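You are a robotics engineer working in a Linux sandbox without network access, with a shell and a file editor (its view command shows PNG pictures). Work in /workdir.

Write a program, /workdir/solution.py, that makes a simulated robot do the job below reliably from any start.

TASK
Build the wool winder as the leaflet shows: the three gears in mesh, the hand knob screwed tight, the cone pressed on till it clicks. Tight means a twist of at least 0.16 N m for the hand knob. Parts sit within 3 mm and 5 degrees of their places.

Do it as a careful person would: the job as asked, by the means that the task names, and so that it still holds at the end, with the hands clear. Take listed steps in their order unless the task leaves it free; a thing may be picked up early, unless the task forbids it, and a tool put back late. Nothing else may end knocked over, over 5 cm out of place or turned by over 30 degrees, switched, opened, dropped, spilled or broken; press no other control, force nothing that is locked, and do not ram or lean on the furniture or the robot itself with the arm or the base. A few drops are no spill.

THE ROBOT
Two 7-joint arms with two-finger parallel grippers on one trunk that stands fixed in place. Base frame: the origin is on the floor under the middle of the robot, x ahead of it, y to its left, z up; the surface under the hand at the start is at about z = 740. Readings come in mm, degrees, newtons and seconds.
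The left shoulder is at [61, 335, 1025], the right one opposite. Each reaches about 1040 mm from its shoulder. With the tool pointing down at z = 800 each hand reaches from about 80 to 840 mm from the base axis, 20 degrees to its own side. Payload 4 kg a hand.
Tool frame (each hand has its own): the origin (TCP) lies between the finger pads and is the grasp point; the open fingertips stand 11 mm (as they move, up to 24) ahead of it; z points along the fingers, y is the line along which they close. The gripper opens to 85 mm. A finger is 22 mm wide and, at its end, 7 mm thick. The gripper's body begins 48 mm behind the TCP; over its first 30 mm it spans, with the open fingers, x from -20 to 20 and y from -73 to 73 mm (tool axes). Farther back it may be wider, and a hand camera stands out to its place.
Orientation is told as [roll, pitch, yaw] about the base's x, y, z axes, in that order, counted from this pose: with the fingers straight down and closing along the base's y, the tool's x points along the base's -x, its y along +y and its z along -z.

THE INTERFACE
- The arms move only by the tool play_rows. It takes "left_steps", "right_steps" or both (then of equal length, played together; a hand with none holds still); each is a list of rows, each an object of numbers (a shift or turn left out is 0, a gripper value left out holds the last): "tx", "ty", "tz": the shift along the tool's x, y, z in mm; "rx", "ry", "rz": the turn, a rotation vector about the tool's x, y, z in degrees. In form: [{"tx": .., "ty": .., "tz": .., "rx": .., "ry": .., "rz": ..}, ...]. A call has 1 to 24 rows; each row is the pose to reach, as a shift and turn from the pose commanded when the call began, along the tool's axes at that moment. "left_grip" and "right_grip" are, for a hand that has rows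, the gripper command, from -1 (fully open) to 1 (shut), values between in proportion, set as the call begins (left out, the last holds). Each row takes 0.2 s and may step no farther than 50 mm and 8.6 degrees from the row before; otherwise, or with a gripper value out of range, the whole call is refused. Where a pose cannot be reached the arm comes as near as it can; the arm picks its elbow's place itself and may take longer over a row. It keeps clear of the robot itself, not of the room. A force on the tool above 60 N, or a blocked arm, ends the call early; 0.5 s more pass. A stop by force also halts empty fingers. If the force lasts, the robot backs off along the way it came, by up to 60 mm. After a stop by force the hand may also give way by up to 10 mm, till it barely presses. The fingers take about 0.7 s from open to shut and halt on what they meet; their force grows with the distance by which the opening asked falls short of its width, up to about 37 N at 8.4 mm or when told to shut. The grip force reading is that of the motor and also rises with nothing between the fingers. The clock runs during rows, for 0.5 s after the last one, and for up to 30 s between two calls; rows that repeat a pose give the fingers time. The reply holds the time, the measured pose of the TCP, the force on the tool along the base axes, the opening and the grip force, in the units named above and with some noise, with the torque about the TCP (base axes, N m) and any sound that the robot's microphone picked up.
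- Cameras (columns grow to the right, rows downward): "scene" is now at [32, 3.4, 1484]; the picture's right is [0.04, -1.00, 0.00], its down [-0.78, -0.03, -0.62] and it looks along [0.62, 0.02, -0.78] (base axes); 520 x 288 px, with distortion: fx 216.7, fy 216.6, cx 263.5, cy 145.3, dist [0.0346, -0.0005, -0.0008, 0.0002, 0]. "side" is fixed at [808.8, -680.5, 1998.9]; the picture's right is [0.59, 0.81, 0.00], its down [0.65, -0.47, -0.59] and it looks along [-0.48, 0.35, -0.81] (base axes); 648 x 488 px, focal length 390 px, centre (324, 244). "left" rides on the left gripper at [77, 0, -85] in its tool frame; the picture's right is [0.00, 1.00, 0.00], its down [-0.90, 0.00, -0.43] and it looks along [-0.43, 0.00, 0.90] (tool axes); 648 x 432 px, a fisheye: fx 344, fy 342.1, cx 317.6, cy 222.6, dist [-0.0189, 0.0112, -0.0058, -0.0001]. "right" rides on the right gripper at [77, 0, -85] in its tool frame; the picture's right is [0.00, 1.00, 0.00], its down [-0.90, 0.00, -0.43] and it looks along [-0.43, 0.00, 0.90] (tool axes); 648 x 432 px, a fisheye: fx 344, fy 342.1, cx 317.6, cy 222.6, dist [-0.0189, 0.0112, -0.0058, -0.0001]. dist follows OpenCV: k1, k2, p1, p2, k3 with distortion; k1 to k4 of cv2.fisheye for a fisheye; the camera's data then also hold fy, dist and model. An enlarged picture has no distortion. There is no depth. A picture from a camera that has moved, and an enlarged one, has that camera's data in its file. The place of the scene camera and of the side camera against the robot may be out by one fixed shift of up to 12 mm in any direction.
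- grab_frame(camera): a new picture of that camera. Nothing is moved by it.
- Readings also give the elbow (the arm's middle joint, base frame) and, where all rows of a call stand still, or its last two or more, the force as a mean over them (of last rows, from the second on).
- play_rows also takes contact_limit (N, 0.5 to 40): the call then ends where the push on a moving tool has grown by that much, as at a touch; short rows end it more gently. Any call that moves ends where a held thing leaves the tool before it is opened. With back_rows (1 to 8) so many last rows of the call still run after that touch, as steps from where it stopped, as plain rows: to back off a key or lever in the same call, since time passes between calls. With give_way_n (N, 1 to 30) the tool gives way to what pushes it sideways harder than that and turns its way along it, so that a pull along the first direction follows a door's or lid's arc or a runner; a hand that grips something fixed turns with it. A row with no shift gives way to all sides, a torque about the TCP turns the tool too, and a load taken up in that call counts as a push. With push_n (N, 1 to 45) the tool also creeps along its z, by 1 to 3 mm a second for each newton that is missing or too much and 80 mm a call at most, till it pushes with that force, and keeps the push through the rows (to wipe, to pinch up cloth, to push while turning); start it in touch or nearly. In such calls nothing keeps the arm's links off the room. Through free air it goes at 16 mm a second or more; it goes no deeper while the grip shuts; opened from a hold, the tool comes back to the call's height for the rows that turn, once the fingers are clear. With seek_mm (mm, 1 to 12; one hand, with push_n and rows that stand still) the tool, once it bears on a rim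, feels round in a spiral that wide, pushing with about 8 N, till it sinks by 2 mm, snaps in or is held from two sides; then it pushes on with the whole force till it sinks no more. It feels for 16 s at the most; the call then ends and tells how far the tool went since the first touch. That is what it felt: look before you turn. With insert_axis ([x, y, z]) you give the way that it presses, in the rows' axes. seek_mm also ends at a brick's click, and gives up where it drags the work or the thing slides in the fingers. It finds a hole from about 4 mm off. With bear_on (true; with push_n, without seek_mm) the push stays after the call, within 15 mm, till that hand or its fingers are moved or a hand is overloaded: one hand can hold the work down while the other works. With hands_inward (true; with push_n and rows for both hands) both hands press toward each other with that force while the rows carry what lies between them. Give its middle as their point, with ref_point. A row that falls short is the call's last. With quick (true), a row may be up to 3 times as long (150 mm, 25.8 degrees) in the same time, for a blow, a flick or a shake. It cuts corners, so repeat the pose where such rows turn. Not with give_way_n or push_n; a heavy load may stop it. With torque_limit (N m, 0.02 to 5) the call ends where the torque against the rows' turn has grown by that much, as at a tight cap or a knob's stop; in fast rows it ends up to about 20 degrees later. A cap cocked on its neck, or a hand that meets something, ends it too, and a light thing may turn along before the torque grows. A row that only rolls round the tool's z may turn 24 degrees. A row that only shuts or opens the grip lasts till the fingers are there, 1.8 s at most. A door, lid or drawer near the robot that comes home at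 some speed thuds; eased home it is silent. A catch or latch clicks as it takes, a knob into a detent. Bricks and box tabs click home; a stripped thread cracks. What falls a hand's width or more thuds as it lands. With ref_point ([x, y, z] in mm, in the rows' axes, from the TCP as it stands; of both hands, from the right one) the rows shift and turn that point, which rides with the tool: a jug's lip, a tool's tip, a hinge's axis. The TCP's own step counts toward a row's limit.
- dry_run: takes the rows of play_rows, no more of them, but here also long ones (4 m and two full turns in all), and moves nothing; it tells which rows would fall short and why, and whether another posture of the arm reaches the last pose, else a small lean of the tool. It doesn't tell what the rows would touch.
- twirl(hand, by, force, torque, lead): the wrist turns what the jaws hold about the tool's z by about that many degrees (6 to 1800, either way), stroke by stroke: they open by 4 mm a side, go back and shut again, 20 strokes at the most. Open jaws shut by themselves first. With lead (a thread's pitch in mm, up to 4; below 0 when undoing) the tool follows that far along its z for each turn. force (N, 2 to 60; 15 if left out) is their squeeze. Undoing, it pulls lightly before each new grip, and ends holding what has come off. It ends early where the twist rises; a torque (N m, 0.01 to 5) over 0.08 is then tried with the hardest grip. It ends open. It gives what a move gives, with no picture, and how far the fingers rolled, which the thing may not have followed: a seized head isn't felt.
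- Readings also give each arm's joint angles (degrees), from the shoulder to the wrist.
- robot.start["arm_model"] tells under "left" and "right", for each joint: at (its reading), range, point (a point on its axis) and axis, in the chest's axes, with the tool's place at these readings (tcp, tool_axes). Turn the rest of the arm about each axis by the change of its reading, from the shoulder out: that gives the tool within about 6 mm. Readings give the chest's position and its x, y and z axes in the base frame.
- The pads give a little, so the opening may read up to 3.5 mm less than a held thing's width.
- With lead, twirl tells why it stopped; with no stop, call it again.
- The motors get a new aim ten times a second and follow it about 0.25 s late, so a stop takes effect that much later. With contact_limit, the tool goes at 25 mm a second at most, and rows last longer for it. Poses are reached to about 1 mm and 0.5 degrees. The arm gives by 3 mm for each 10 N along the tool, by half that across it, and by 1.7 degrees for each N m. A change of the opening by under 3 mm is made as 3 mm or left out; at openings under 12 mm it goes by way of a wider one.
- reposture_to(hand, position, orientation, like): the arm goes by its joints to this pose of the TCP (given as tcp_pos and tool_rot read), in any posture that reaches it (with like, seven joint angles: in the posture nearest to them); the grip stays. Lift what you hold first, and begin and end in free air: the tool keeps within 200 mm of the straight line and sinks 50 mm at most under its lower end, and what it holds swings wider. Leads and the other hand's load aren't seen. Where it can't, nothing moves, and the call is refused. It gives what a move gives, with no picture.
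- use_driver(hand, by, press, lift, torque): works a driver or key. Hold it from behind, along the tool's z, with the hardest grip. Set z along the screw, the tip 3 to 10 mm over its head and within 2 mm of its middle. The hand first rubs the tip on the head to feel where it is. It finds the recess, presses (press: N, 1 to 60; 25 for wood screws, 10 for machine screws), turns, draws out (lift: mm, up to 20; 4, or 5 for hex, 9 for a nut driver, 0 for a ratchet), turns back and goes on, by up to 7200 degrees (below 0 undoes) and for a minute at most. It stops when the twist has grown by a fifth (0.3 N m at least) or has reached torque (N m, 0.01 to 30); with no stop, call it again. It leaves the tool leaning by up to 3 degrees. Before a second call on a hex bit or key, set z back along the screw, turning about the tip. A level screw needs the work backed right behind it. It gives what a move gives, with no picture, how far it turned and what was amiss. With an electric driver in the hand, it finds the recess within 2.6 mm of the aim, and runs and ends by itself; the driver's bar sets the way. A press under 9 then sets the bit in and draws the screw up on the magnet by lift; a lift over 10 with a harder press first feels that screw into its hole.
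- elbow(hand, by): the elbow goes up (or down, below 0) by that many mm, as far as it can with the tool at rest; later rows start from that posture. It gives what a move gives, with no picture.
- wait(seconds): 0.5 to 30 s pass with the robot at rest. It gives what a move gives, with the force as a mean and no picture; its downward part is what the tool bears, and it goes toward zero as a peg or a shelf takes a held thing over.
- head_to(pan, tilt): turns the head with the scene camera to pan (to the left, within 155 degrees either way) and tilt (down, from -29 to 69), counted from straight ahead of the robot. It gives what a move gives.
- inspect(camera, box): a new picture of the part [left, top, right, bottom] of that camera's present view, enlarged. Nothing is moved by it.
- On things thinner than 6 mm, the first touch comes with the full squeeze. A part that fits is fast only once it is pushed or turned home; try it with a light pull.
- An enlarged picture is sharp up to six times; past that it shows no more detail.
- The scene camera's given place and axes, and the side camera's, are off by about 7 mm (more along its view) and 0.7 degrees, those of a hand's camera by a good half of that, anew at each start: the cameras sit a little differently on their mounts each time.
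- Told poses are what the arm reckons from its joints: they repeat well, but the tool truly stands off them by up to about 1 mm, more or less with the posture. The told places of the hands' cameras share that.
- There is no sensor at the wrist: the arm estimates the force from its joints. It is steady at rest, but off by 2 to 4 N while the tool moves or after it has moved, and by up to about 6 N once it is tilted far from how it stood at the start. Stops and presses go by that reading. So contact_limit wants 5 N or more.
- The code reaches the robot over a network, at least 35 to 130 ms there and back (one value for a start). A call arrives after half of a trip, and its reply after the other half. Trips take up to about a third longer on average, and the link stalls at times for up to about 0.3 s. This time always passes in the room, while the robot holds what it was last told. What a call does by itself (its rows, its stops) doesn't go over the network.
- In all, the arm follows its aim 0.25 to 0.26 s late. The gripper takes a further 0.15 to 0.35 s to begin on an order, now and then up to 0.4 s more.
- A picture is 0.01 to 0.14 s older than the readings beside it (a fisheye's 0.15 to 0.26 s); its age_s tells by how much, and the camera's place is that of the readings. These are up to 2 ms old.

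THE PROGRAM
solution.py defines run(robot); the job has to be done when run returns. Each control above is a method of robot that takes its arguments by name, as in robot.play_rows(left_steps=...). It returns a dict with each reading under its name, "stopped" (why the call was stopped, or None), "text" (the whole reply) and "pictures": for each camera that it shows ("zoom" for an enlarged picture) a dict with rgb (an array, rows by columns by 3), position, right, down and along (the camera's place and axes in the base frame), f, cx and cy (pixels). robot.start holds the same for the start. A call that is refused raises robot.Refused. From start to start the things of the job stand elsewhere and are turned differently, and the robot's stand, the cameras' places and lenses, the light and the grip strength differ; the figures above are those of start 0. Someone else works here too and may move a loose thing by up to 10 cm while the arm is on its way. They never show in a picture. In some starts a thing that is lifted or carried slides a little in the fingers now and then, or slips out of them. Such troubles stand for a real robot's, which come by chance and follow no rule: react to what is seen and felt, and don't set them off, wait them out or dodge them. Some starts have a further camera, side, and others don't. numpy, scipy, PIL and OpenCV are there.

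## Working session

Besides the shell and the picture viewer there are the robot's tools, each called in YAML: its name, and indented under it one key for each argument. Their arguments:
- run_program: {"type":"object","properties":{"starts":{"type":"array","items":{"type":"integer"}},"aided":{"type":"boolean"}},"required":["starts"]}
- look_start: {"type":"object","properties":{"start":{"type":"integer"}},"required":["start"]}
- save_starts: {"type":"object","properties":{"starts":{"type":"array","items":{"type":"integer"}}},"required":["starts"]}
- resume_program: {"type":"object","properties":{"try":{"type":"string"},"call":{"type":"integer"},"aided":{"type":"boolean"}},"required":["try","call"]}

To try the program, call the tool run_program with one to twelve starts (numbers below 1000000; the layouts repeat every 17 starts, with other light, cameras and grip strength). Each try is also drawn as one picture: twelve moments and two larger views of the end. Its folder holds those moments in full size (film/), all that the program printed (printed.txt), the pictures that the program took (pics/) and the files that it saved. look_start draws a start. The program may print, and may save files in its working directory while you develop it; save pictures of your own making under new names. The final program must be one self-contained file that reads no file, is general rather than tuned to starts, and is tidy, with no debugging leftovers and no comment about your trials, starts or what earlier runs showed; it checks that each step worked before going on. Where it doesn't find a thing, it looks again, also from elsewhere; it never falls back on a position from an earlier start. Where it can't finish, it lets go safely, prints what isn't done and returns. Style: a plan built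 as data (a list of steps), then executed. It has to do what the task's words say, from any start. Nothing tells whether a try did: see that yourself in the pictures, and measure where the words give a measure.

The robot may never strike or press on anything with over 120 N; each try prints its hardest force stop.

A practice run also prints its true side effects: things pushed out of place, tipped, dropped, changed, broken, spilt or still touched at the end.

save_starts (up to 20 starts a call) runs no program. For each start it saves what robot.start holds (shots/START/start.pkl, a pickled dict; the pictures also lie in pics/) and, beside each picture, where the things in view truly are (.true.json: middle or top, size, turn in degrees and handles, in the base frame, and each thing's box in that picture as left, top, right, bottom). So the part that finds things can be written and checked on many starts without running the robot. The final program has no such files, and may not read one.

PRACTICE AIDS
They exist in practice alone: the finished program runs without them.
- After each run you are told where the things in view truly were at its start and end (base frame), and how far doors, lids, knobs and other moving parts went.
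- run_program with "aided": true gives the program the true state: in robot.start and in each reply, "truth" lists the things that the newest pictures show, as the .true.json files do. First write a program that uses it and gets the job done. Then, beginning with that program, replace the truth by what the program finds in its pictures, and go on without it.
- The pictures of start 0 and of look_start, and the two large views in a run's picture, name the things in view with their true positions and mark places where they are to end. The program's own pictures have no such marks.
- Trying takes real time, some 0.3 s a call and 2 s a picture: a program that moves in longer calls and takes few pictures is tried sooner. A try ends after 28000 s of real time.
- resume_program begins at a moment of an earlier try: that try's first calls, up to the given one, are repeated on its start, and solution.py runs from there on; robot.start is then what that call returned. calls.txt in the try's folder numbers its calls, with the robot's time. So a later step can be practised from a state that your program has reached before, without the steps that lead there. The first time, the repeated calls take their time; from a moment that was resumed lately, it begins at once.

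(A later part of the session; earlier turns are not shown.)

```bash
cd /workdir; cat src/38_survey.py src/45_arm.py
```

```text
# ---------------------------------------------------------------- surveying the table by colour

# Log red/green, log blue/green and log green, each against the table top's: the mean and the spread.
PAINTS = {
    "table": ((0.0, 0.0, -0.1), (0.022, 0.035, 0.22)),
    "green": ((-0.15, -0.14, -0.6), (0.05, 0.05, 0.22)),
    "wood": ((0.16, -0.27, 0.1), (0.03, 0.05, 0.2)),
    "tan": ((0.29, -0.38, 0.0), (0.04, 0.06, 0.17)),
    "brown": ((0.37, -0.46, -0.38), (0.045, 0.07, 0.16)),
    "brass": ((0.32, -0.8, -0.55), (0.08, 0.18, 0.4)),
    "cream": ((0.09, -0.12, 0.08), (0.03, 0.04, 0.22)),
    "white": ((0.04, -0.03, 0.48), (0.04, 0.05, 0.17)),
    "black": ((0.06, -0.03, -0.98), (0.04, 0.06, 0.22)),
    "blue": ((-0.25, 0.41, -0.38), (0.08, 0.1, 0.3)),
    "red": ((0.8, -0.1, -0.9), (0.2, 0.15, 0.35)),
}
# For each part: its paints, the radius of the patch that they make, and the heights where that may be.
PATCHES = {
    "crank gear": (("tan",), 46, (20,)),
    "idler gear": (("cream", "white"), 18, (22,)),
    "spindle gear": (("brass",), 15, (20,)),
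    "thrust ring": (("brass",), 12, (18, 6)),
    "hand knob": (("black",), 13, (18,)),
    "platter": (("brown",), 37, (15,)),
    "winding cone": (("blue",), 20, (24, 55)),
    "yarn guide": (("white",), 11, (14, 82)),
}


def grid(half_x, half_y, z, step):
    ticks = [np.linspace(-half, half, round(2 * half / step) + 1) for half in (half_x, half_y)]
    return np.stack(np.meshgrid(*ticks, [z]), -1).reshape(-1, 3)


def border(half_x, half_y, z, step):
    corners = np.array([(1, 1, 1), (-1, 1, 1), (-1, -1, 1), (1, -1, 1)]) * (half_x, half_y, z)
    return along_lines(corners, np.roll(corners, 1, 0), step)[0]


def dots(places, z):
    return np.vstack([grid(6, 6, z, 6) + (x, y, 0) for x, y in places])


# For each big thing: paints, points where they are to be seen, and what that counts for.
PATTERNS = {
    "leaflet": [
        (("cream", "wood"), SHAPES["leaflet"].face(np.linspace(-0.94, 0.94, 8)[:, None], np.linspace(0.04, 0.96, 5)), 1.0),
        (("cream", "wood"), grid(195, 60, 4, 65) + (0, 20, 0), 0.3),
        (("cream", "wood"), SHAPES["leaflet"].face([[-1.1], [1.1]], np.linspace(0.04, 0.96, 5)), -0.3),
        (("table",), grid(195, 0, 4, 50) - (0, 112, 0), 0.3)],
    "base": [
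        (("green",), grid(122, 42, 14, 21), 1.0),
        (("green",), border(140, 60, 4, 24), -0.7),
        (("brass", "tan", "brown"), dots([(CRANK_X, 0), (IDLER_X, 0), (SPINDLE_X, 0)], 16), 0.15)],
    "gear board": [
        (("green",), grid(82, 97, 8, 24), 0.7),
        (("wood", "cream", "tan"), border(92, 107, 8, 16), 0.6),
        (("green",), border(104, 119, 4, 24), -0.5)],
    "parts board": [
        (("wood",), grid(88, 103, 8, 24), 1.0),
        (("wood",), border(104, 119, 4, 24), -0.7),
        (("brass", "tan", "brown"), dots([(55, 0), (60, 70)], 18), 0.15)],
}


class Survey:
    """Wide views, and charts of where each paint shows in them."""

    CELL = 4.0
    PLACES = np.stack(np.meshgrid(np.arange(200.0, 1100, CELL), np.arange(-800.0, 800, CELL), [TABLE], indexing="ij"), -1)[:, :, 0]

    def __init__(self, views):
        self.views = views
        self.shares = [self.paints_of(view) for view in views]
        self.layers = {}

    def paints_of(self, view):
        """For each pixel: the share of each paint in it, and last whether it shows the room at all."""
        tone = cv2.GaussianBlur(np.log(view.rgb.astype(np.float32) + 6), (0, 0), 0.7)
        tint = np.stack([tone[..., 0] - tone[..., 1], tone[..., 2] - tone[..., 1], tone[..., 1]], -1)
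        clear = np.ones(tint.shape[:2], np.uint8)
        for shape, pose in view.blockers:
            points = pose(shape.cloud)
            for (u, v), distance in zip(view.project(points), np.linalg.norm(points - view.camera.p, axis=1)):
                cv2.circle(clear, (int(u), int(v)), math.ceil(5 * view.focal[0] / distance), 0, -1)
        pixels = view.project(grid(230, 480, TABLE, 12) + (560, 0, 0)).astype(np.float32)[None]
        samples = cv2.remap(tint, pixels, None, cv2.INTER_NEAREST)[cv2.remap(clear, pixels, None, cv2.INTER_NEAREST) > 0]
        table = np.array([0.0, -0.15, np.median(samples[:, 2]) if len(samples) else 4.8])
        for spread in (2.5, 2.0, 1.5, 1.0, 1.0, 1.0):
            weights = np.exp(-0.5 * np.sum(((samples - table) / (0.04, 0.05, 0.25) / spread) ** 2, 1))
            table = (weights @ samples + table) / (weights.sum() + 1)
        odds = np.stack([(1 + np.sum(((tint - np.float32(table + mean)) / np.float32(spread)) ** 2, -1) / 8) ** -5.5
                         for mean, spread in PAINTS.values()], -1)
        shares = odds / (odds.sum(-1, keepdims=True) + 0.004)
        return np.dstack([shares * clear[..., None], clear]).astype(np.float32)

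    def chart(self, paints, height):
        """How much of these paints shows at a height above each place."""
        if height not in self.layers:
            points, total = self.PLACES + UP * height, 0
            for view, shares in zip(self.views, self.shares):
                seen = cv2.remap(shares, view.project(points).astype(np.float32), None, cv2.INTER_LINEAR)
                ahead = view.camera.local(points)[..., 2] > 0.4 * np.linalg.norm(points - view.camera.p, axis=-1)
                total = total + seen * np.float32(ahead * view.focal[0] / np.linalg.norm(points - view.camera.p, axis=-1))[..., None]
            self.layers[height] = total / (total[..., -1:] + 0.02)
        return sum(self.layers[height][..., list(PAINTS).index(paint)] for paint in paints)

    @cached_property
    def table(self):
        """Which places lie on the table top."""
        bare = cv2.morphologyEx(np.uint8(self.chart(("table",), 0) > 0.5), cv2.MORPH_OPEN, np.ones((9, 9), np.uint8))
        top = np.zeros_like(bare)
        if bare.any():
            cv2.fillConvexPoly(top, cv2.convexHull(cv2.findNonZero(bare)), 1)
        return top

    def on_table(self, points, margin):
        """Which points lie on the table top, at least a margin from its edge."""
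        cells = np.round((points - self.PLACES[0, 0]) / self.CELL).astype(int)
        return cv2.distanceTransform(self.table, cv2.DIST_L2, 3)[cells[:, 0], cells[:, 1]] * self.CELL > margin

    def sweep(self, name):
        """The pose on the table in which a big thing's pattern fits best, and its score."""
        pad, best = 75, (-math.inf, None)
        terms = []
        for paints, points, weight in PATTERNS[name]:
            charts = {z: np.pad(self.chart(paints, z) * (weight / len(points)), pad) for z in set(points[:, 2])}
            terms += [(charts[point[2]], point) for point in points]
        rows, columns = self.PLACES.shape[:2]
        stride = 3 if name == "leaflet" else 1
        for yaw in np.arange(0, 360, 4.0):
            axes = turn(UP * yaw)
            cells = np.round(np.array([point for _, point in terms]) @ axes.T / self.CELL).astype(int) + pad
            score = sum(chart[i:i + rows:stride, j:j + columns:stride] for (chart, _), (i, j, _) in zip(terms, cells))
            if score.max() > best[0]:
                best = (float(score.max()), Pose(self.PLACES[::stride, ::stride].reshape(-1, 3)[score.argmax()], axes))
        return best[::-1]

    def spots(self, name, count):
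        """The points where a part's colour stands out most, each with its score."""
        paints, radius, heights = PATCHES[name]
        found = []
        for height in heights:
            chart = self.chart(paints, height)
            patch, around = (cv2.GaussianBlur(chart, (0, 0), k * radius / self.CELL) for k in (0.5, 1.3))
            score = (patch - around) * self.table
            peaks = (score == cv2.dilate(score, np.ones((9, 9)))) & (score > 0.03)
            found += zip(score[peaks], self.PLACES[peaks] + UP * height)
        kept = []
        for score, point in sorted(found, key=lambda f: -f[0]):
            if all(np.linalg.norm((point - other)[:2]) > 25 for _, other in kept):
                kept.append((score, point))
        return kept[:count]

# ---------------------------------------------------------------- the hands

DOWNWARD = np.diag([-1.0, 1.0, -1.0])
OPEN = 85.0


def attitude(yaw, pitch=0.0, roll=0.0):
    """The tool's axes: pitch turns it about its closing line, which roll lifts from the level."""
    return turn(UP * yaw) @ turn((roll, 0, 0)) @ turn((0, pitch, 0)) @ DOWNWARD


def angles_of(axes):
    yaw, roll, pitch = Rotation.from_matrix(axes @ DOWNWARD).as_euler("ZXY", degrees=True)
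    return np.array([yaw, pitch, roll])


def fingertip(gap):
    """How far the fingertips stand ahead of the TCP at an opening."""
    return math.sqrt(57.15 ** 2 - (gap / 2 - 3.7) ** 2) - 31.2


@lru_cache(maxsize=None)
def fingers(gap):
    inner, tip = gap / 2, fingertip(gap)
    halves = [((-11, inner, tip - 38), (11, inner + 7, tip)),
              ((-8, inner + 7, tip - 45), (8, inner + 14.5, tip - 6)),
              ((-15, inner + 1, tip - 62), (15, inner + 34, tip - 41))]
    return Shape(*(Box(np.multiply(a, (1, side, 1)), np.multiply(b, (1, side, 1)))
                   for a, b in halves for side in (1, -1)), spacing=4.0)


HAND_BODY = Shape(
    Box((-20, -74, -100), (20, 74, -48)),
    Box((-56, -20, -121), (-35, 20, -82)),
    Box((35, -8, -127), (70, 8, -100)),
    Box((63, -16, -116), (100, 16, -82)),
    Box((35, -48, -170), (81, 48, -137)),
    Lathe([(0, -360), (50, -360), (50, -260), (39, -240), (39, -100), (0, -100)]),
    spacing=14.0)


class Hand:
    """One arm with its gripper and camera."""

    SWIVEL = 20.0

    def __init__(self, link, side):
        self.link, self.side = link, side
        self.outward = 1.0 if side == "left" else -1.0
        model = link.robot.start["arm_model"][side]
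        joints = np.array(model["point"], float)
        self.shoulder = joints[1] + link.reading["chest position"]
        self.upper, self.fore, self.wrist = (np.linalg.norm(a - b) for a, b in (
            (joints[3], joints[1]), (joints[5], joints[3]), (model["tcp"], joints[5])))
        self.wide = link.robot.start["pictures"][side]
        self.lens = self.pose.inverse() * View(self.wide).told
        self.mount = Pose()
        self.aim = self.pose
        self.holds = self.grasp = None
        self.width = self.first_depth = self.best_match = 0.0
        self.sure = True

    @property
    def pose(self):
        reading = self.link.reading
        axes = Rotation.from_euler("xyz", reading[self.side + "_tool_rot"], degrees=True).as_matrix()
        return Pose(reading[self.side + "_tcp_pos"], axes @ DOWNWARD)

    @property
    def carried(self):
        """The pose of the part in the fingers."""
        return self.pose * self.grasp

    @property
    def depth(self):
        """How far behind the fingertips the held part still bears on the pads."""
        x, y, z = self.grasp(SHAPES[self.holds].cloud).T
        between = (np.abs(x) < 11) & (z < fingertip(self.gap))
        borne = between & (np.abs(y - y.mean()) > self.gap / 2 - 2.5)
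        return float(np.max(fingertip(self.gap) - z[borne], initial=0.0))

    @property
    def loose(self):
        """Whether the held part has slid so far that it may fall."""
        return self.depth < min(8.0, self.first_depth - 3)

    @property
    def empty(self):
        return self.gap < 0.4 * self.width

    def take(self, name, pose):
        """Notes that the fingers have shut on a part."""
        self.holds, self.grasp, self.width = name, self.pose.inverse() * pose, self.gap
        self.first_depth, self.best_match, self.sure = self.depth, 0.0, True

    @property
    def gap(self):
        return self.link.reading[self.side + "_finger_gap"]

    @property
    def force(self):
        return np.array(self.link.reading[self.side + "_contact_force"])

    @property
    def down(self):
        """The way down, in the tool's axes."""
        return (-UP @ self.aim.R).tolist()

    def posture(self, tool):
        """Wrist, elbow, stretch of the arm, and the wrist's roll, bend and twist, at a pose of the tool."""
        wrist = tool.p - self.wrist * tool.axis
        stretch = np.linalg.norm(wrist - self.shoulder)
        line = (wrist - self.shoulder) / stretch
        along = min((self.upper ** 2 - self.fore ** 2 + stretch ** 2) / (2 * stretch), self.upper - 1)
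        out = turn(line * -self.outward * self.SWIVEL) @ unit(UP - line * line[2])
        elbow = self.shoulder + line * along + out * math.sqrt(max(self.upper ** 2 - along ** 2, 1))
        forearm = unit(wrist - elbow)
        hinge = np.cross(forearm, tool.axis)
        roll = angle_between(hinge, np.cross(out, line))
        return wrist, elbow, stretch, roll, angle_between(forearm, tool.axis), wrap(270 - bearing(hinge @ tool.R))

    def strain(self, tool, spare=1.0):
        """How near the arm is to its limits at a pose: under 1 it gets there with room to spare."""
        wrist, _, stretch, roll, bend, twist = self.posture(tool)
        sector = abs(bearing(wrist - self.shoulder))
        margins = ((self.upper + self.fore - 6 - stretch) / 14, (stretch - 260) / 40, (116 - bend) / 7, (bend - 8) / 14,
                   (170 - roll) / 20, (172 - abs(twist)) / 22, (120 - sector) / 20)
        return spare / max(min(margins), 1e-6)

    def upright_joints(self, tool):
        """Roughly the joint angles with which the arm reaches a pose with its elbow up."""
        wrist, elbow, _, _, bend, twist = self.posture(tool)
        upper = elbow - self.shoulder
        return [-self.outward * bearing(wrist - self.shoulder), angle_between(upper, UP), 0.0,
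                angle_between(upper, wrist - elbow), 0.0, bend, self.outward * twist]

    @property
    def contorted(self):
        joints = self.link.reading[self.side + "_joint angles"]
        return max(abs(joints[0]), abs(joints[2]), abs(joints[4])) > 110 or joints[5] < 0

    def reposture(self, goal):
        angles = Rotation.from_matrix(goal.R @ DOWNWARD).as_euler("xyz", degrees=True)
        self.link.call("reposture_to", hand=self.side, position=goal.p.tolist(), orientation=angles.tolist(),
                       like=self.upright_joints(goal))
        self.aim = self.pose

    def raise_elbow(self):
        sag = self.posture(self.pose)[1][2] - self.link.reading[self.side + "_elbow"][2]
        if sag > 30:
            self.link.call("elbow", hand=self.side, by=float(sag))
            self.settle()

    def play(self, poses, grip=None, **options):
        """Runs through the poses, a row each; tells why it stopped, if it did."""
        stopped = None
        if grip is not None:
            options[self.side + "_grip"] = float(np.clip(1 - 2 * grip / OPEN, -1, 1))
        for first in range(0, len(poses), 20):
            rows = [self.aim.inverse() * pose for pose in poses[first:first + 20]]
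            options[self.side + "_steps"] = [
                dict(zip(("tx", "ty", "tz", "rx", "ry", "rz"), map(float, np.r_[row.p, turn_of(row.R)]))) for row in rows]
            stopped = self.link.call("play_rows", **options)["stopped"]
            self.aim = self.aim * rows[-1]
            if stopped or "push_n" in options or "give_way_n" in options or self.off(self.aim) > 8:
                self.aim = self.pose
                break
        return stopped

    def off(self, goal):
        """How far the tool is from a pose, a degree counting as two millimetres."""
        error = goal.inverse() * self.pose
        return max(np.linalg.norm(error.p), 2 * np.linalg.norm(turn_of(error.R)))

    def line(self, goal, pace=40.0, rest=2, **options):
        """Goes straight to a pose, by at most `pace` mm a row, and rests there for some rows."""
        return self.play(straight(self.aim, goal, pace) + [goal] * rest, **options)

    def glide(self, goal, **options):
        """As line, where nothing should stop it."""
        stopped = self.line(goal, **options)
        if stopped:
            raise Trouble(f"the {self.side} hand was stopped: {stopped}")

    def rise(self, by, pace=15.0, **options):
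        return self.line(self.aim.shifted(UP * by), pace, **options)

    def back_off(self, by):
        return self.line(self.aim.shifted(-by * self.aim.axis), pace=15)

    def set_gap(self, gap):
        self.play([self.aim] * 3, grip=gap)

    def twirl(self, **arguments):
        reply = self.link.call("twirl", hand=self.side, **arguments)
        self.aim = self.pose
        return reply["stopped"] or ""

    def settle(self):
        """Keeps the reckoned aim near the place where the tool came to rest."""
        share = 0.25 if self.off(self.aim) < 1.6 else 1.0
        error = self.aim.inverse() * self.pose
        self.aim = self.aim * Pose(error.p * share, turn(turn_of(error.R) * share))

    def camera_at(self, tool):
        """The wide camera as it would stand at a pose of the tool."""
        view = copy.copy(self.blank)
        view.camera = tool * self.lens * self.mount
        return view

    @cached_property
    def blank(self):
        return View(self.wide)

    def first_view(self):
        view = View(self.wide, self.mount)
        view.blockers = self.blockers(self.pose)
        return view

    def look(self, point=None, half=None, frame=None):
        """A picture, enlarged to show `half` mm round a point if one is given; None if that is out of view."""
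        if point is None:
            picture = self.link.robot.grab_frame(camera=self.side)["pictures"][self.side]
        else:
            wide = self.camera_at(self.pose)
            if not wide.shows(point[None], margin=12)[0]:
                return None
            reach = float(np.clip(half * wide.scale(point), 45, wide.height / 2 - 1))
            u, v = np.clip(wide.project(point), reach, (wide.width - reach, wide.height - reach))
            box = [round(u - reach), round(v - reach), round(u + reach), round(v + reach)]
            picture = self.link.robot.inspect(camera=self.side, box=box)["pictures"]["zoom"]
        view = View(picture, self.mount, frame)
        view.blockers = self.blockers(frame.inverse() * self.pose if frame else self.pose)
        return view

    def cloud(self, tool, gap):
        return tool(np.vstack([fingers(round(gap)).cloud, HAND_BODY.cloud]))

    def blockers(self, tool):
        held = [(SHAPES[self.holds], tool * self.grasp)] if self.holds else []
        return [(fingers(round(self.gap)), tool)] + held


def straight(start, goal, pace):
    """The poses of the rows from one pose to another."""
    change = turn_of(goal.R @ start.R.T)
    count = max(1, math.ceil(np.linalg.norm(goal.p - start.p) / pace), math.ceil(np.linalg.norm(change) / 7.5))
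    return [Pose(start.p + (goal.p - start.p) * k / count, turn(change * k / count) @ start.R) for k in range(1, count + 1)]


class Link:
    """The robot with its latest readings."""

    def __init__(self, robot):
        self.robot, self.reading, self.sounds = robot, dict(robot.start), []

    def call(self, control, **arguments):
        try:
            self.reading = getattr(self.robot, control)(**arguments)
        except self.robot.Refused as refusal:
            raise Trouble(f"{control} was refused: {refusal}") from refusal
        self.sounds += [line for line in self.reading["text"].splitlines() if line.startswith("heard")]
        return self.reading


# ---------------------------------------------------------------- the room above the table

class Relief:
    """The height of what stands on the table, cell by cell."""

    CELL, ORIGIN, CELLS = 2.0, np.array([0.0, -800.0]), (640, 800)

    def __init__(self, clouds, floor):
        self.heights = np.full(self.CELLS, floor, np.float32)
        for cloud in clouds:
            np.maximum.at(self.heights, self.cells(cloud), cloud[:, 2].astype(np.float32))
        self.widened = {}

    def cells(self, points):
        cells = np.round((points[..., :2] - self.ORIGIN) / self.CELL).astype(int)
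        return np.clip(cells[..., 0], 0, self.CELLS[0] - 1), np.clip(cells[..., 1], 0, self.CELLS[1] - 1)

    def under(self, points, margin):
        """The greatest height within a margin round each point."""
        if margin not in self.widened:
            size = 2 * round(margin / self.CELL) + 1
            self.widened[margin] = cv2.dilate(self.heights, cv2.getStructuringElement(cv2.MORPH_ELLIPSE, (size, size)))
        return self.widened[margin][self.cells(points)]

    def room(self, points, margin):
        return float((points[:, 2] - self.under(points, margin)).min())

    def room_for_arm(self, hand, tool):
        wrist, elbow = hand.posture(tool)[:2]
        forearm = self.room(np.linspace(wrist, elbow, 10), 56) - 56
        return min(self.room(tool(HAND_BODY.cloud), 10) - 4, forearm)

    def room_for_hand(self, hand, tool, gap):
        return min(self.room(tool(fingers(round(gap)).cloud), 2), self.room_for_arm(hand, tool))

    def room_on_the_way(self, hand, tool):
        carried = [cloud for cloud in (pose(shape.cloud[::3]) for shape, pose in hand.blockers(tool))]
        return min(self.room(np.vstack(carried), 14), self.room_for_arm(hand, tool) - 10) - 18


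def route(hand, relief, goal):
    """The rows' poses from the hand's aim to a goal, over all that stands between, or None."""
    start = hand.aim
    first, last = angles_of(start.R), angles_of(goal.R)
    ways = sorted((wrap(last[0] - first[0]) + extra for extra in (0, 360, -360)), key=abs)
    inward = [hand.shoulder + (pose.p - hand.shoulder) * (0.8, 0.8, 1) for pose in (start, goal)]
    for places in ((), (start.p, goal.p), inward):
        for way in ways:
            yaws = (first[0], first[0] + way)
            keys = [np.r_[start.p, first], *(np.r_[p, yaw, 0, 0] for p, yaw in zip(places, yaws)), np.r_[goal.p, yaws[1], last[1:]]]
            track = [keys[0]]
            for a, b in zip(keys, keys[1:]):
                count = max(1, math.ceil(np.linalg.norm((b - a)[:3]) / 25), math.ceil(np.linalg.norm((b - a)[3:]) / 7))
                track.extend(np.linspace(a, b, count + 1)[1:])
            poses = [Pose(key[:3], attitude(*key[3:])) for key in track]
            needed = np.array([pose.p[2] - min(relief.room_on_the_way(hand, pose), 0) for pose in poses])
            arch = np.minimum(np.maximum.accumulate(needed), np.maximum.accumulate(needed[::-1])[::-1])
            arch = np.maximum.reduce([arch, np.r_[arch[0], arch[:-1]], np.r_[arch[1:], arch[-1]]])
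            poses = [pose.shifted(UP * (z - pose.p[2])) for pose, z in zip(poses, arch)]
            twists = np.array([hand.posture(pose)[5] for pose in poses])
            allowed = max(1.0, 1.2 * hand.strain(start, 0.3))
            if max(hand.strain(pose, 0.3) for pose in poses) < allowed and np.abs(np.diff(twists)).max() < 90:
                stops = [start] + poses + [goal]
                return [row for a, b in zip(stops, stops[1:]) for row in straight(a, b, 35)]
    return None
```

```bash
cd /workdir; cat src/60_bench.py src/65_finder.py
```

```text
# ---------------------------------------------------------------- what stands where

ABOVE_PARTS, ABOVE_ALL = TABLE + 100, TABLE + 280


class Bench:
    """Knows where the things are, and moves the hands among them."""

    def __init__(self, robot):
        self.link = Link(robot)
        self.hands = [Hand(self.link, side) for side in HANDS]
        self.places = {}
        self.last_seen = {}
        self.built = []
        self.misses = []

    def hand_with(self, name):
        return next((hand for hand in self.hands if hand.holds == name), None)

    def other(self, hand):
        return self.hands[hand is self.hands[0]]

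    def lose(self, name):
        """Notes that a part is no longer known to be where it was."""
        if name in self.places:
            self.last_seen[name] = self.places.pop(name)(SHAPES[name].middle)

    def height_on_post(self, name):
        """How far above its seat a part is; None unless it is on its post."""
        part, pose = PARTS[name], self.places[name]
        x, y, z = pose.p - self.seat_of(name).p
        return z if math.hypot(x, y) < 2.8 and pose.tilt < 6 and -3 < z < part.entry - part.seat + 1.5 else None

    def accept(self, name):
        """Takes a seated part as a piece of the assembly."""
        self.places[name] = self.seat_of(name, self.places[name].yaw - self.places["base"].yaw)
        self.built.append(name)
        self.misses.clear()

    def relief(self, without=None, more=(), floor=TABLE, clouds=()):
        """The leaflet, which is only known roughly, is given a margin."""
        things = [(name, pose) for name, pose in self.places.items() if name != without] + list(more)
        if "leaflet" in self.places:
            things += [("leaflet", self.places["leaflet"].shifted(18 * heading(a))) for a in (0, 90, 180, 270)]
        clouds = [*clouds, *(pose(SHAPES[name].cloud) for name, pose in things)]
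        return Relief(clouds, floor if "leaflet" in self.places else ABOVE_ALL)

    def assembly(self):
        """The base with the round bodies of the parts that are on it."""
        def seated(name, profile):
            return Lathe(np.add(profile, (0, PARTS[name].seat)), (PARTS[name].post, 0))

        discs = [seated(name, [(0, 0), (r, 0), (r, 11.5), (0, 11.5)])
                 for name in self.built if SHAPES[name].teeth for r in [SHAPES[name].radius]]
        return Shape(*SHAPES["base"].solids, *(seated(name, SHAPES[name].body.profile) for name in self.built),
                     veils=discs, spacing=12.0)

    def seat_of(self, name, yaw=0.0):
        return self.places["base"] * Pose((PARTS[name].post, 0, PARTS[name].seat), turn(UP * yaw))

    def put_base(self, pose):
        for name in self.built:
            self.places[name] = pose * self.places["base"].inverse() * self.places[name]
        self.places["base"] = pose

    def travel(self, hand, goal, grip=None, floor=TABLE):
        """Takes a hand to a pose, over everything; the other hand stands aside first."""
        self.stand_aside(self.other(hand))
        self.carry(hand, goal, None if hand.holds else grip, floor)

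    def stand_aside(self, hand, clouds=()):
        aside = Pose((400, 490 * hand.outward, 1110), attitude(100 * hand.outward))
        if hand.off(aside) > 20:
            self.carry(hand, aside, None, ABOVE_PARTS, clouds)

    def carry(self, hand, goal, grip, floor, clouds=()):
        for attempt in range(3):
            if attempt or hand.contorted:
                self.unwind(hand)
            rows = route(hand, self.relief(floor=floor, clouds=clouds), goal)
            if rows is None:
                log("NO ROUTE", hand.side, hand.aim.p, angles_of(hand.aim.R), goal.p, angles_of(goal.R))
                continue
            stopped = hand.play(rows + [goal] * 3, grip)
            hand.settle()
            if not stopped and 3 < hand.off(goal) < 30:
                stopped = hand.line(goal, rest=3)
                hand.settle()
            if stopped:
                raise Trouble(f"the {hand.side} hand was stopped on its way: {stopped}")
            if hand.off(goal) < 6:
                hand.raise_elbow()
                return
            log("SHORT", hand.side, goal.p, hand.off(goal), self.link.reading[hand.side + "_joint angles"], [(k, v) for k, v in self.link.reading.items() if "reach" in k])
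        raise Trouble(f"the {hand.side} hand does not get to {goal.p.round()}")

    def unwind(self, hand):
        """Goes up into free air and brings the arm into its plain posture there."""
        reach = (hand.pose.p - hand.shoulder) * (1, 1, 0)
        place = hand.shoulder + unit(reach) * np.clip(np.linalg.norm(reach), 380, 540) + UP * 130
        hand.rise(70, pace=30, rest=0)
        hand.line(Pose(place, hand.aim.R), pace=30)
        hand.reposture(Pose(place, attitude(bearing(reach) + 100 * hand.outward)))
        log("unwound", hand.side, hand.pose.p, self.link.reading[hand.side + "_joint angles"])

    def vantages(self, hand, point, distance):
        """Poses of the tool from which its camera looks at a point, the handiest first."""
        relief, found = self.relief(floor=ABOVE_PARTS), []
        sight = turn((6, 0, 0)) @ UP
        for yaw in range(0, 360, 20):
            for pitch in (0, 15, -15, 30, -30):
                axes = attitude(yaw, pitch)
                tool = Pose(point - axes @ hand.lens(sight * distance), axes)
                strain, eye = hand.strain(tool), (tool * hand.lens).p
                if strain < 1 and relief.room_on_the_way(hand, tool) > 0 and not self.behind_leaflet(point, eye):
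                    found.append((strain + abs(angle_between(eye - point, UP) - 18) / 15 + effort(hand, tool), tool))
        return sorted(found, key=lambda f: f[0])

    def behind_leaflet(self, point, eye):
        easel = self.places.get("leaflet")
        return easel is not None and SHAPES["leaflet"].hides(easel.local(point[None]), easel.local(eye))[0]


def effort(hand, tool):
    """A cost for getting from the present pose to another."""
    twist = hand.posture(tool)[5] - hand.posture(hand.aim)[5]
    return abs(twist) / 400 + np.linalg.norm(tool.p - hand.aim.p) / 1500


# ---------------------------------------------------------------- finding things

SURE = 0.42
LOOKOUTS = [[(560, 0), (480, 380), (480, -380)], [(760, 280), (760, -280), (400, 130), (400, -130)]]


class Finder:
    """Finds the things on the table: by colour from afar, then by their edges from near by."""

    def __init__(self, bench):
        self.bench = bench
        self.survey = None
        self.close_views = {}

    def find_everything(self):
        bench = self.bench
        first_views = [hand.first_view() for hand in bench.hands]
        for hand in bench.hands:
            hand.line(Pose(np.r_[hand.aim.p[:2], max(hand.aim.p[2], 1110)], hand.aim.R))
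        views = first_views + self.overview()
        bench.places["leaflet"] = self.outline("leaflet", Survey(views), (12, 8, 5, 3))
        self.survey = self.survey_of(views)
        bench.places["base"] = self.outline("base", self.survey, (6, 4, 2.5, 1.5))
        for hand in bench.hands[::-1]:
            self.calibrate(hand)
        for view in views:
            view.remount()
        self.survey = self.survey_of(views)
        for name in ("gear board", "parts board"):
            bench.places[name] = self.outline(name, self.survey, (5, 3, 2, 1.2))
        for name in PARTS:
            self.try_spots(name, self.survey)
        return True

    def overview(self):
        """Views of the whole table, from each hand and from the head."""
        bench, views = self.bench, []
        for hand in bench.hands:
            bench.travel(hand, Pose((560, 150 * hand.outward, 1110), attitude(90 * hand.outward)), OPEN, ABOVE_PARTS)
            views.append(hand.look())
        bench.stand_aside(bench.hands[-1])
        wide = View(bench.link.robot.grab_frame(camera="scene")["pictures"]["scene"])
        for y in (260, -260):
            u, v = np.clip(wide.project(np.array([600, y, TABLE])), (110, 61), (wide.width - 110, wide.height - 61))
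            box = [round(u - 110), round(v - 61), round(u + 110), round(v + 61)]
            views.append(View(bench.link.robot.inspect(camera="scene", box=box)["pictures"]["zoom"]))
        return views + [wide]

    def survey_of(self, views):
        leaflet = SHAPES["leaflet"]
        for view in views:
            view.blockers = [b for b in view.blockers if b[0] is not leaflet] + [(leaflet, self.bench.places["leaflet"])]
        return Survey(views)

    def outline(self, name, survey, blurs):
        """The pose of a big thing."""
        rough, score = survey.sweep(name)
        near = [view for view in survey.views if view.mount is not None]
        pose, match = fit(SHAPES[name], rough, near, (8, 8, 0.01, 0.001, 0.001, 3), blurs)
        log("outline", name, score, rough.p, pose.p, pose.yaw, match)
        return pose

    def calibrate(self, hand):
        """Learns how a hand's camera really sits, from the base as it shows while the wrist turns."""
        bench, shape = self.bench, SHAPES["base"]
        for _ in range(3):
            base = bench.places["base"]
            relief, place = bench.relief(floor=ABOVE_PARTS), base((10, 0, 185))
            for _ in range(30):
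                middle = bearing(place - hand.shoulder)
                tools = [Pose(place, attitude(middle + 180 + side)) for side in (-130, -45, 45, 130)]
                if all(hand.strain(tool, 0.8) < 1 and relief.room_on_the_way(hand, tool) > 0 for tool in tools):
                    break
                place = place + 15 * unit((hand.shoulder - place) * (1, 1, 0))
            views = []
            for tool in tools if effort(hand, tools[0]) < effort(hand, tools[-1]) else tools[::-1]:
                bench.travel(hand, tool, OPEN, ABOVE_PARTS)
                views.append(hand.look(base((15, 0, 20)), 125))
            pose, match = fit(shape, base, [view for view in views if view], (10, 10, 0.01, 0.001, 0.001, 3),
                              (5, 3.5, 2.5, 1.5, 0.7, 0.3, 0.15), hand.mount)
            log("calibrate", hand.side, pose.p, pose.yaw, match, hand.mount.p, turn_of(hand.mount.R))
            if match > 0.22:
                bench.put_base(pose)
                return
            hand.mount.p, hand.mount.R = np.zeros(3), np.eye(3)
            bench.put_base(self.outline("base", self.survey_of(self.overview()), (6, 4, 2.5, 1.5)))
        raise Trouble("the base was not found")

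    def find_base(self, hand):
        """Finds the base anew when it is not where it was."""
        bench = self.bench
        views = []
        for _, tool in bench.vantages(hand, bench.places["base"].p, 360)[:1]:
            bench.travel(hand, tool, OPEN, ABOVE_PARTS)
            views.append(hand.look())
        rough, _ = self.survey_of(views or self.overview()).sweep("base")
        starts = [rough, rough.turned(turn(UP * 180))]
        pose, match = max((fit(bench.assembly(), start, views, (10, 10, 0.01, 0.001, 0.001, 3), (6, 4, 2.5, 1.5, 0.7))
                           for start in starts), key=lambda f: f[1] - 0.1 * abs(wrap(f[0].yaw - bench.places["base"].yaw)) / 180)
        log("find base", pose.p, pose.yaw, match)
        bench.put_base(pose)

    def confirm_base(self, hand, point, gear=""):
        """Makes the base's pose exact round a point, and the turn of a gear on it; tells whether it is still there."""
        bench, assembly = self.bench, self.bench.assembly()
        view = hand.look(point - UP * 12, 55)
        if view is None:
            return False
        base, match = fit(assembly, bench.places["base"], [view], (3, 3, 0.3, 0.001, 0.001, 0.5), (3.0, 2.0, 1.2, 0.7, 0.3, 0.15))
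        log("base", base.p, base.yaw, base(bench.places["base"].local(point)) - point, match, view=(view, assembly, base))
        if match < 0.2:
            return False
        bench.put_base(Pose(np.r_[base.p[:2], TABLE], base.R))
        if gear:
            pose, match = fit_teeth(SHAPES[gear], bench.places[gear], [view], (0.3, 0.3, 0.3, 0.01, 0.01, 20))
            log("mate", pose.yaw - bench.places[gear].yaw, match)
            bench.places[gear] = bench.seat_of(gear, pose.yaw - base.yaw)
        return True

    def check_post(self, name, hand):
        """Looks whether a part that was just let go is on its post, and how high."""
        bench, shape = self.bench, SHAPES[name]
        left = bench.places[name]
        point = left(shape.middle)
        if angle_between(hand.pose.axis, -UP) > 30:
            hand = self.bring_eye(point, 230, afresh=True) or hand
        view = hand.look(point, max(shape.size + 12, 55))
        if view is None:
            return bench.lose(name)
        pose, match = fit_teeth(shape, left, [view], (1.5, 1.5, 4, 2, 2, 10), (2.0, 1.2, 0.7, 0.3, 0.15))
        view.blockers.append((shape, pose))
        base, support = fit(bench.assembly(), bench.places["base"], [view], (3, 3, 0.1, 0.001, 0.001, 0.5), (3.0, 2.0, 1.2, 0.7, 0.3, 0.15))
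        if support > 0.2:
            bench.put_base(Pose(np.r_[base.p[:2], TABLE], base.R))
        else:
            self.find_base(hand)
        log("POST", name, pose.p - bench.seat_of(name).p, pose.tilt, pose.yaw - base.yaw, match, support, view=(view, shape, pose))
        if match > SURE - 0.1:
            bench.places[name] = pose
        else:
            bench.lose(name)

    def find(self, name):
        """Looks for a part where it was last seen, then over the whole table, then from other places."""
        near = self.bench.last_seen.get(name)
        rounds = [lambda: self.views_over([near[:2]])] * (near is not None) + [self.overview]
        rounds += [lambda places=places: self.views_over(places) for places in LOOKOUTS]
        for count, take_views in enumerate(rounds):
            views = take_views()
            if views and self.try_spots(name, self.survey_of(views), afresh=count > 1):
                return
        raise Trouble(f"the {name} was not found")

    def views_over(self, places):
        hands = (self.bring_eye(np.array([x, y, TABLE]), 360, afresh=True) for x, y in places)
        return [hand.look() for hand in hands if hand]

    def bring_eye(self, point, distance, afresh):
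        """A hand whose camera sees a point well, moved there if need be; None if neither gets there."""
        bench = self.bench
        around = point + np.array([45 * heading(a) for a in range(0, 360, 45)])
        for hand in bench.hands:
            view = hand.camera_at(hand.pose)
            view.blockers = hand.blockers(hand.pose)
            sight = view.camera.p - point
            if (not afresh and 200 < np.linalg.norm(sight) < distance + 80 and 8 < angle_between(sight, UP) < 32
                    and view.shows(around, 25).all()):
                return hand
        ways = [(cost - point[1] * hand.outward / 300, hand, tool)
                for hand in bench.hands for cost, tool in bench.vantages(hand, point, distance)[:1]]
        if not ways:
            return None
        _, hand, tool = min(ways, key=lambda way: way[0])
        bench.travel(hand, tool, OPEN, ABOVE_PARTS)
        return hand

    def try_spots(self, name, survey, afresh=False):
        """Examines the spots that have a part's colour, the likeliest first, till one is the part."""
        bench, shape = self.bench, SHAPES[name]
        taken = [pose(SHAPES[other].middle) for other, pose in bench.places.items() if other in PARTS]
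        taken += [bench.seat_of(other).p for other in PARTS if other != name]
        relief = bench.relief()

        def promise(spot):
            score, point = spot
            crowded = min(np.linalg.norm((point - other)[:2]) for other in taken) < 16
            return score * (0.3 if crowded else 1) * (0.2 if relief.under(point, 2) > ABOVE_PARTS + 60 else 1)

        reach = 0.7 * shape.size + 10
        for score, point in sorted(survey.spots(name, 12), key=promise, reverse=True)[:4]:
            hand = self.bring_eye(point, 290, afresh)
            view = hand and hand.look(point, shape.size + 0.8 * reach)
            if not view:
                continue
            floor = float(np.median(relief.under(point * (1, 1, 0) + grid(20, 20, 0, 10), 2)))
            pose, match = identify(name, view, point, reach, min(floor + 2, ABOVE_PARTS))
            log("spot", name, score, point, pose(shape.middle), pose.tilt, match, view=(view, shape, pose))
            middle = pose(shape.middle)
            if match > SURE and np.linalg.norm((middle - point)[:2]) < reach + 25 and middle[2] > TABLE - 4:
                bench.places[name], self.close_views[name] = pose, view
                return True
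        return False

    def confirm(self, name, hand):
        """Makes a part's pose exact with a view from close above; tells whether it is still there."""
        shape, before = SHAPES[name], self.bench.places[name]
        view = hand.look(before(shape.middle), shape.size + 10)
        if view is None:
            return False
        pose, match = fit_teeth(shape, before, [view], (4, 4, 3, 4, 4, 6), (2.0, 1.2, 0.7, 0.3, 0.15))
        if match < SURE - 0.05:
            log("gone", name, match, view=(view, shape, pose))
            return False
        if name in self.close_views:
            both, shared = fit(shape, pose, [view, self.close_views[name]], (3, 3, 3, 3, 3, 3), (1.0, 0.6, 0.3, 0.15))
            pose = both if shared > 0.85 * match else pose
        raw = pose
        for floor in (TABLE, TABLE + BOARD, TABLE + PEG if name == "thrust ring" else 0):
            if pose.tilt < 3 and abs(pose.p[2] - floor) < 2.2:
                level = Pose(np.r_[pose.p[:2], floor], swing(pose.axis, UP) @ pose.R)
                pose, match = fit(shape, level, [view], (3, 3, 0.05, 0.05, 0.05, 3), (1.0, 0.6, 0.3, 0.15))
        log("confirm", name, pose.p, pose.tilt, pose.p - before.p, raw.p[2] - pose.p[2], match, view=(view, shape, pose))
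        self.bench.places[name], self.close_views[name] = pose, view
        return True
```

```bash
cd /workdir; cat src/70_grasp.py src/80_build.py
```

```text
# ---------------------------------------------------------------- choosing grasps

@dataclass
class Grasp:
    """A way to take a part: the tool's pose as it shuts, and the part's pose in the tool's axes."""
    hand: Hand
    tool: Pose
    part: Pose
    width: float
    opening: float
    kind: tuple
    cost: float


def lean_of(held):
    """The angle between the fingers and the axis of the part that they hold."""
    return 180 - held.tilt


def holds_on(name, pose):
    """All ways to set the fingers on a part: its kind, the tool's pose, the width, and a cost."""
    part, shape = PARTS[name], SHAPES[name]
    upright = pose.tilt < 90
    if abs(pose.tilt - 90) > 35:
        for rank, tips in enumerate(part.tips if upright else part.unders):
            width = shape.width(tips, shape.height) if upright else shape.width(0, tips)
            for lean in (0, 12, -12, 25, -25):
                for yaw in range(0, 360, 15):
                    axes = swing(UP, pose.axis if upright else -pose.axis) @ attitude(yaw, lean)
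                    tool = Pose(pose(UP * tips) - axes[:, 2] * fingertip(width), axes)
                    yield ("end", tips, lean), tool, width, 0.6 * rank + abs(lean) / 10
    if abs(pose.tilt - 90) < 50:
        level = unit(np.cross(UP, pose.axis))
        down = np.cross(level, pose.axis)
        for rank, height in enumerate(part.sides):
            width = shape.width(height - 11, height + 11)
            for lean in (45, 60, 75, 90):
                along = -pose.axis * math.cos(math.radians(lean)) + down * math.sin(math.radians(lean))
                for side in (1, -1):
                    axes = np.c_[np.cross(side * level, along), side * level, along]
                    for inset in (14, 10, 7, 5, 3):
                        tool = Pose(pose(UP * height) - along * (fingertip(width) - inset), axes)
                        yield ("side", height, lean, side, inset), tool, width, 0.5 * rank + abs(lean - 60) / 60 + 5 / inset


def grasps(bench, name, pose):
    """The grasps that are in reach and clear of everything, the best first."""
    around, bare = bench.relief(name, [(name, pose)]), bench.relief(name)
    found = []
    for kind, tool, width, cost in holds_on(name, pose):
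        if bare.room(tool(fingers(round(width)).cloud), 2) < 1.2:
            continue
        cost += 1.5 * sum(np.linalg.norm(miss.p - tool.p) < 8 and abs(miss.R[:, 1] @ tool.R[:, 1]) > 0.9
                          and miss.axis @ tool.axis > 0.98 for miss in bench.misses)
        for hand in bench.hands:
            strain = max(hand.strain(tool), hand.strain(tool.shifted(UP * 90), 0.6))
            if strain >= 1 or around.room_for_arm(hand, tool) < 0:
                continue
            for spare in (24, 16, 11):
                opening = min(width + spare, OPEN)
                cloud = tool(fingers(round(opening)).cloud)
                if (around if opening > width + 10 else bare).room(cloud, 2) > 1:
                    tight = 0.7 * (around.room(cloud, 6) < 1) + (24 - spare) / 20
                    found.append(Grasp(hand, tool, tool.inverse() * pose, width, opening, kind,
                                       cost + strain + tight + effort(hand, tool)))
                    break
    return sorted(found, key=lambda grasp: grasp.cost)


def releases(bench, hand, name, held, width, poses, rise):
    """For poses that a held part may take: a cost, the part's pose and the tool's, the best first."""
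    relief, found = bench.relief(name), []
    for extra, pose in poses:
        tool = pose * held.inverse()
        strain = max(hand.strain(tool), hand.strain(tool.shifted(UP * rise), 0.6))
        if strain >= 1:
            continue
        cloud = tool(np.vstack([fingers(round(min(width + spare, OPEN))).cloud for spare in (5, 12)]))
        cloud = cloud[np.linalg.norm(np.cross(cloud - pose.p, pose.axis), axis=1) > 14]
        if relief.room(cloud, 2) > 0.5 and relief.room_for_arm(hand, tool) > 0:
            tight = 0.7 * (relief.room(tool(HAND_BODY.cloud), 30) < 20)
            found.append((extra + strain + tight, pose, tool))
    return sorted(found, key=lambda f: f[0])



MEETING_PLACES = [(x, y, TABLE + 110) for x in (400, 500) for y in (-110, 0, 110)]


def meetings(bench, hand, name, held, width):
    """Ways to pass a held part to the other hand, which takes it by its top: a cost, the giver's pose, the taker's grasp."""
    other, shape, tips = bench.other(hand), SHAPES[name], PARTS[name].tips[0]
    taken_width = shape.width(tips, shape.height)
    giver = cKDTree(hand.cloud(held.inverse(), width + 4))
    across, found = unit(np.cross(UP, held.R[1])), []
    for closing in (across, -across):
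        taking = Pose(UP * (tips + fingertip(taken_width)), np.c_[np.cross(closing, -UP), closing, -UP])
        if min(giver.query(other.cloud(taking, taken_width + spare))[0].min() for spare in (0, 16)) < 2:
            continue
        for place, lean, way, spin in product(MEETING_PLACES, (90, 45, 0), (90, 120, 60), range(0, 360, 45)):
            axes = turn(UP * way * other.outward) @ turn((0, lean, 0)) @ turn(UP * (spin - bearing(across)))
            pose = Pose(place - axes @ shape.middle, axes)
            tools = {hand: pose * held.inverse(), other: pose * taking}
            if max(abs(tool.R[2, 1]) for tool in tools.values()) < 0.8:
                found.append((sum(arm.strain(tool) for arm, tool in tools.items()), pose, tools))
    relief, kept = bench.relief(name, floor=TABLE + 30), []
    for _, pose, tools in sorted(found, key=lambda f: f[0])[:80]:
        ends = [(arm, tool.shifted(-back * tool.axis)) for arm, tool in tools.items() for back in (0, 100)]
        lift = UP * max(0, 30 - min(relief.room_for_hand(arm, tool, OPEN) for arm, tool in ends),
                        25 - relief.room(pose(shape.cloud), 14))
        strain = max(arm.strain(tool.shifted(lift)) for arm, tool in ends)
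        if strain < 1:
            grasp = Grasp(other, tools[other].shifted(lift), tools[other].inverse() * pose, taken_width, taken_width + 16, (), 0.0)
            kept.append((strain + lift[2] / 100, tools[hand].shifted(lift), grasp))
    return sorted(kept, key=lambda f: f[0])

# ---------------------------------------------------------------- handling parts

class Handler:
    """Takes parts up, keeps track of them in the fingers, and sets them down."""

    def __init__(self, bench, finder):
        self.bench, self.finder = bench, finder

    def grip(self, name, grasp):
        """Shuts the fingers on a part, looking on the way whether it is still there."""
        bench, hand = self.bench, grasp.hand
        above = grasp.tool.shifted(UP * 55)
        above = above.shifted(UP * max(0, -bench.relief().room_on_the_way(hand, above)))
        bench.travel(hand, above, OPEN)
        tool = self.aim_at(name, grasp, 6.0)
        hand.line(tool.shifted(UP * (above.p[2] - tool.p[2])), grip=grasp.opening, rest=3)
        stopped = hand.line(tool, pace=5, contact_limit=8)
        if stopped and hand.pose.p[2] - tool.p[2] > 1.2:
            bench.misses.append(grasp.tool)
            raise Trouble(f"the fingers met something on their way down: {stopped}")
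        tool = self.aim_at(name, grasp, 3.5)
        aside = (tool.p - hand.pose.p) * (1, 1, 0)
        if np.linalg.norm(aside) > 1.2:
            hand.line(hand.aim.shifted(aside), contact_limit=8)
        hand.play([hand.aim] * 4, grip=0)
        log("gap", hand.gap, grasp.width, hand.pose.p - tool.p)
        if abs(hand.gap - grasp.width) > 3.5:
            bench.misses.append(grasp.tool)
            hand.set_gap(max(grasp.opening, hand.gap + 8))
            bench.lose(name)
            raise Trouble("the fingers did not shut on it as they should")
        hand.take(name, bench.places[name])
        bench.lose(name)

    def aim_at(self, name, grasp, allowed):
        """The tool's pose for a grasp, after a fresh look at the part."""
        if not self.finder.confirm(name, grasp.hand):
            self.bench.lose(name)
            raise Trouble("it is no longer where it was")
        pose = self.bench.places[name]
        planned = grasp.tool * grasp.part
        change = swing(planned.axis, pose.axis)
        tool = Pose(pose.p, change @ planned.R) * grasp.part.inverse()
        if np.linalg.norm(tool.p - grasp.tool.p) > allowed or angle_between(planned.axis, pose.axis) > 1.5 * allowed:
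            raise Trouble("it lies otherwise than was thought")
        grasp.tool = tool
        return tool

    def check_hold(self, hand):
        """Measures how the part lies in the fingers; tells by how much that has changed."""
        name, shape, before = hand.holds, SHAPES[hand.holds], hand.grasp
        if hand.empty:
            raise Trouble("it has slipped out of the fingers")
        view = hand.look(hand.pose(before(shape.middle)), shape.size + 10, frame=hand.pose)
        view.blockers = view.blockers[:1]
        held, match = fit_teeth(shape, before, [view], (2, 0.6, 2, 1.5, 4, 5), (1.5, 0.8, 0.3, 0.15))
        if match < max(0.8 * hand.best_match, SURE):
            pivot = UP * (fingertip(hand.gap) - 10)
            starts = [before.turned(turn((0, swung, 0)), pivot).shifted(hand.pose.R.T @ UP * -sunk)
                      for swung in (0, 12, -12, 26, -26) for sunk in (0, 5, 11)]
            fits = [fit(shape, start, [view], (4, 1, 4, 3, 10, 8), (3, 2, 1.2, 0.7, 0.3, 0.15)) for start in starts]
            other, better = fit_teeth(shape, max(fits, key=lambda f: f[1])[0], [view], (2, 0.6, 2, 1.5, 4, 5))
            log("  slid?", match, better, other.p - before.p, turn_of(other.R @ before.R.T))
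            if better > match + 0.04:
                held, match = other, better
        log("held", held.p, held.p - before.p, turn_of(held.R @ before.R.T), match, hand.gap, hand.depth, view=(view, shape, held))
        hand.grasp, hand.best_match, hand.sure = held, max(match, hand.best_match), match > 0.25
        return max(np.linalg.norm(held.p - before.p), angle_between(held.axis, before.axis))

    def let_go(self, hand, spare=14.0):
        """Opens the fingers and draws them up and away."""
        name, pose = hand.holds, hand.carried
        hand.set_gap(hand.width + spare)
        hand.holds = None
        self.bench.places[name] = pose
        self.finder.close_views.pop(name, None)
        top = pose(SHAPES[name].cloud)[:, 2].max()
        hand.rise(max(top + 40 - hand.aim.p[2], 55), rest=0)
        hand.set_gap(OPEN)

    def pass_over(self, hand, tool, grasp):
        """Holds the part out to the other hand, which takes it by its top."""
        bench, name, shape, other = self.bench, hand.holds, SHAPES[hand.holds], grasp.hand
        bench.travel(hand, tool)
        if self.check_hold(hand) > 4:
            raise Trouble("it has shifted in the fingers")
        giver = [hand.cloud(hand.pose, hand.gap), hand.carried(shape.cloud)]
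        bench.carry(other, grasp.tool.shifted(-100 * grasp.tool.axis), OPEN, TABLE + 30, giver)
        try:
            pose = hand.carried
            for back, blurs in ((45, (3, 2, 1.2, 0.7, 0.3, 0.15)), (0, (1.5, 0.7, 0.3, 0.15))):
                goal = pose * grasp.part.inverse()
                other.glide(goal.shifted(-back * goal.axis), pace=12 if back else 5, grip=grasp.opening, contact_limit=8)
                view = other.look(pose(shape.middle), shape.size + 12)
                view.blockers.append((fingers(round(hand.gap)), hand.pose))
                pose, match = fit_teeth(shape, pose, [view], (3, 3, 3, 3, 3, 3), blurs)
                log("offered", pose.p - hand.carried.p, angle_between(pose.axis, hand.carried.axis), match, other.off(other.aim), view=(view, shape, pose))
                if match < 0.3:
                    raise Trouble("the other hand does not see it")
            other.glide(pose * grasp.part.inverse(), contact_limit=8)
            other.play([other.aim] * 4, grip=0)
            log("taken", other.gap, grasp.width, other.force, hand.force)
            if abs(other.gap - grasp.width) > 3.5:
                raise Trouble("the other hand did not get hold of it")
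        except Trouble:
            other.set_gap(grasp.opening)
            other.back_off(100)
            raise
        other.take(name, pose)
        hand.set_gap(hand.width + 14)
        hand.holds = None
        hand.back_off(100)
        bench.stand_aside(hand, [other.cloud(other.pose, other.gap), other.carried(shape.cloud)])
        self.check_hold(other)

    def put_down(self, hand, pose):
        """Sets the part down on the table in a pose."""
        name, shape = hand.holds, SHAPES[hand.holds]
        tool = pose * hand.grasp.inverse()
        self.bench.travel(hand, tool.shifted(UP * 30))
        if hand.sure:
            self.check_hold(hand)
            tool = Pose(pose.p, swing(hand.carried.axis, pose.axis) @ hand.carried.R) * hand.grasp.inverse()
            hand.line(tool.shifted(UP * 12), pace=8)
        stopped = hand.line(tool.shifted(-UP * 3), pace=1.5, contact_limit=5)
        log("put down", name, stopped, hand.carried.p, hand.carried.tilt, hand.force)
        hand.rise(1.2)
        sure = hand.sure
        self.let_go(hand, spare=24.0)
        if not (sure and self.finder.confirm(name, hand)):
            self.bench.lose(name)
```

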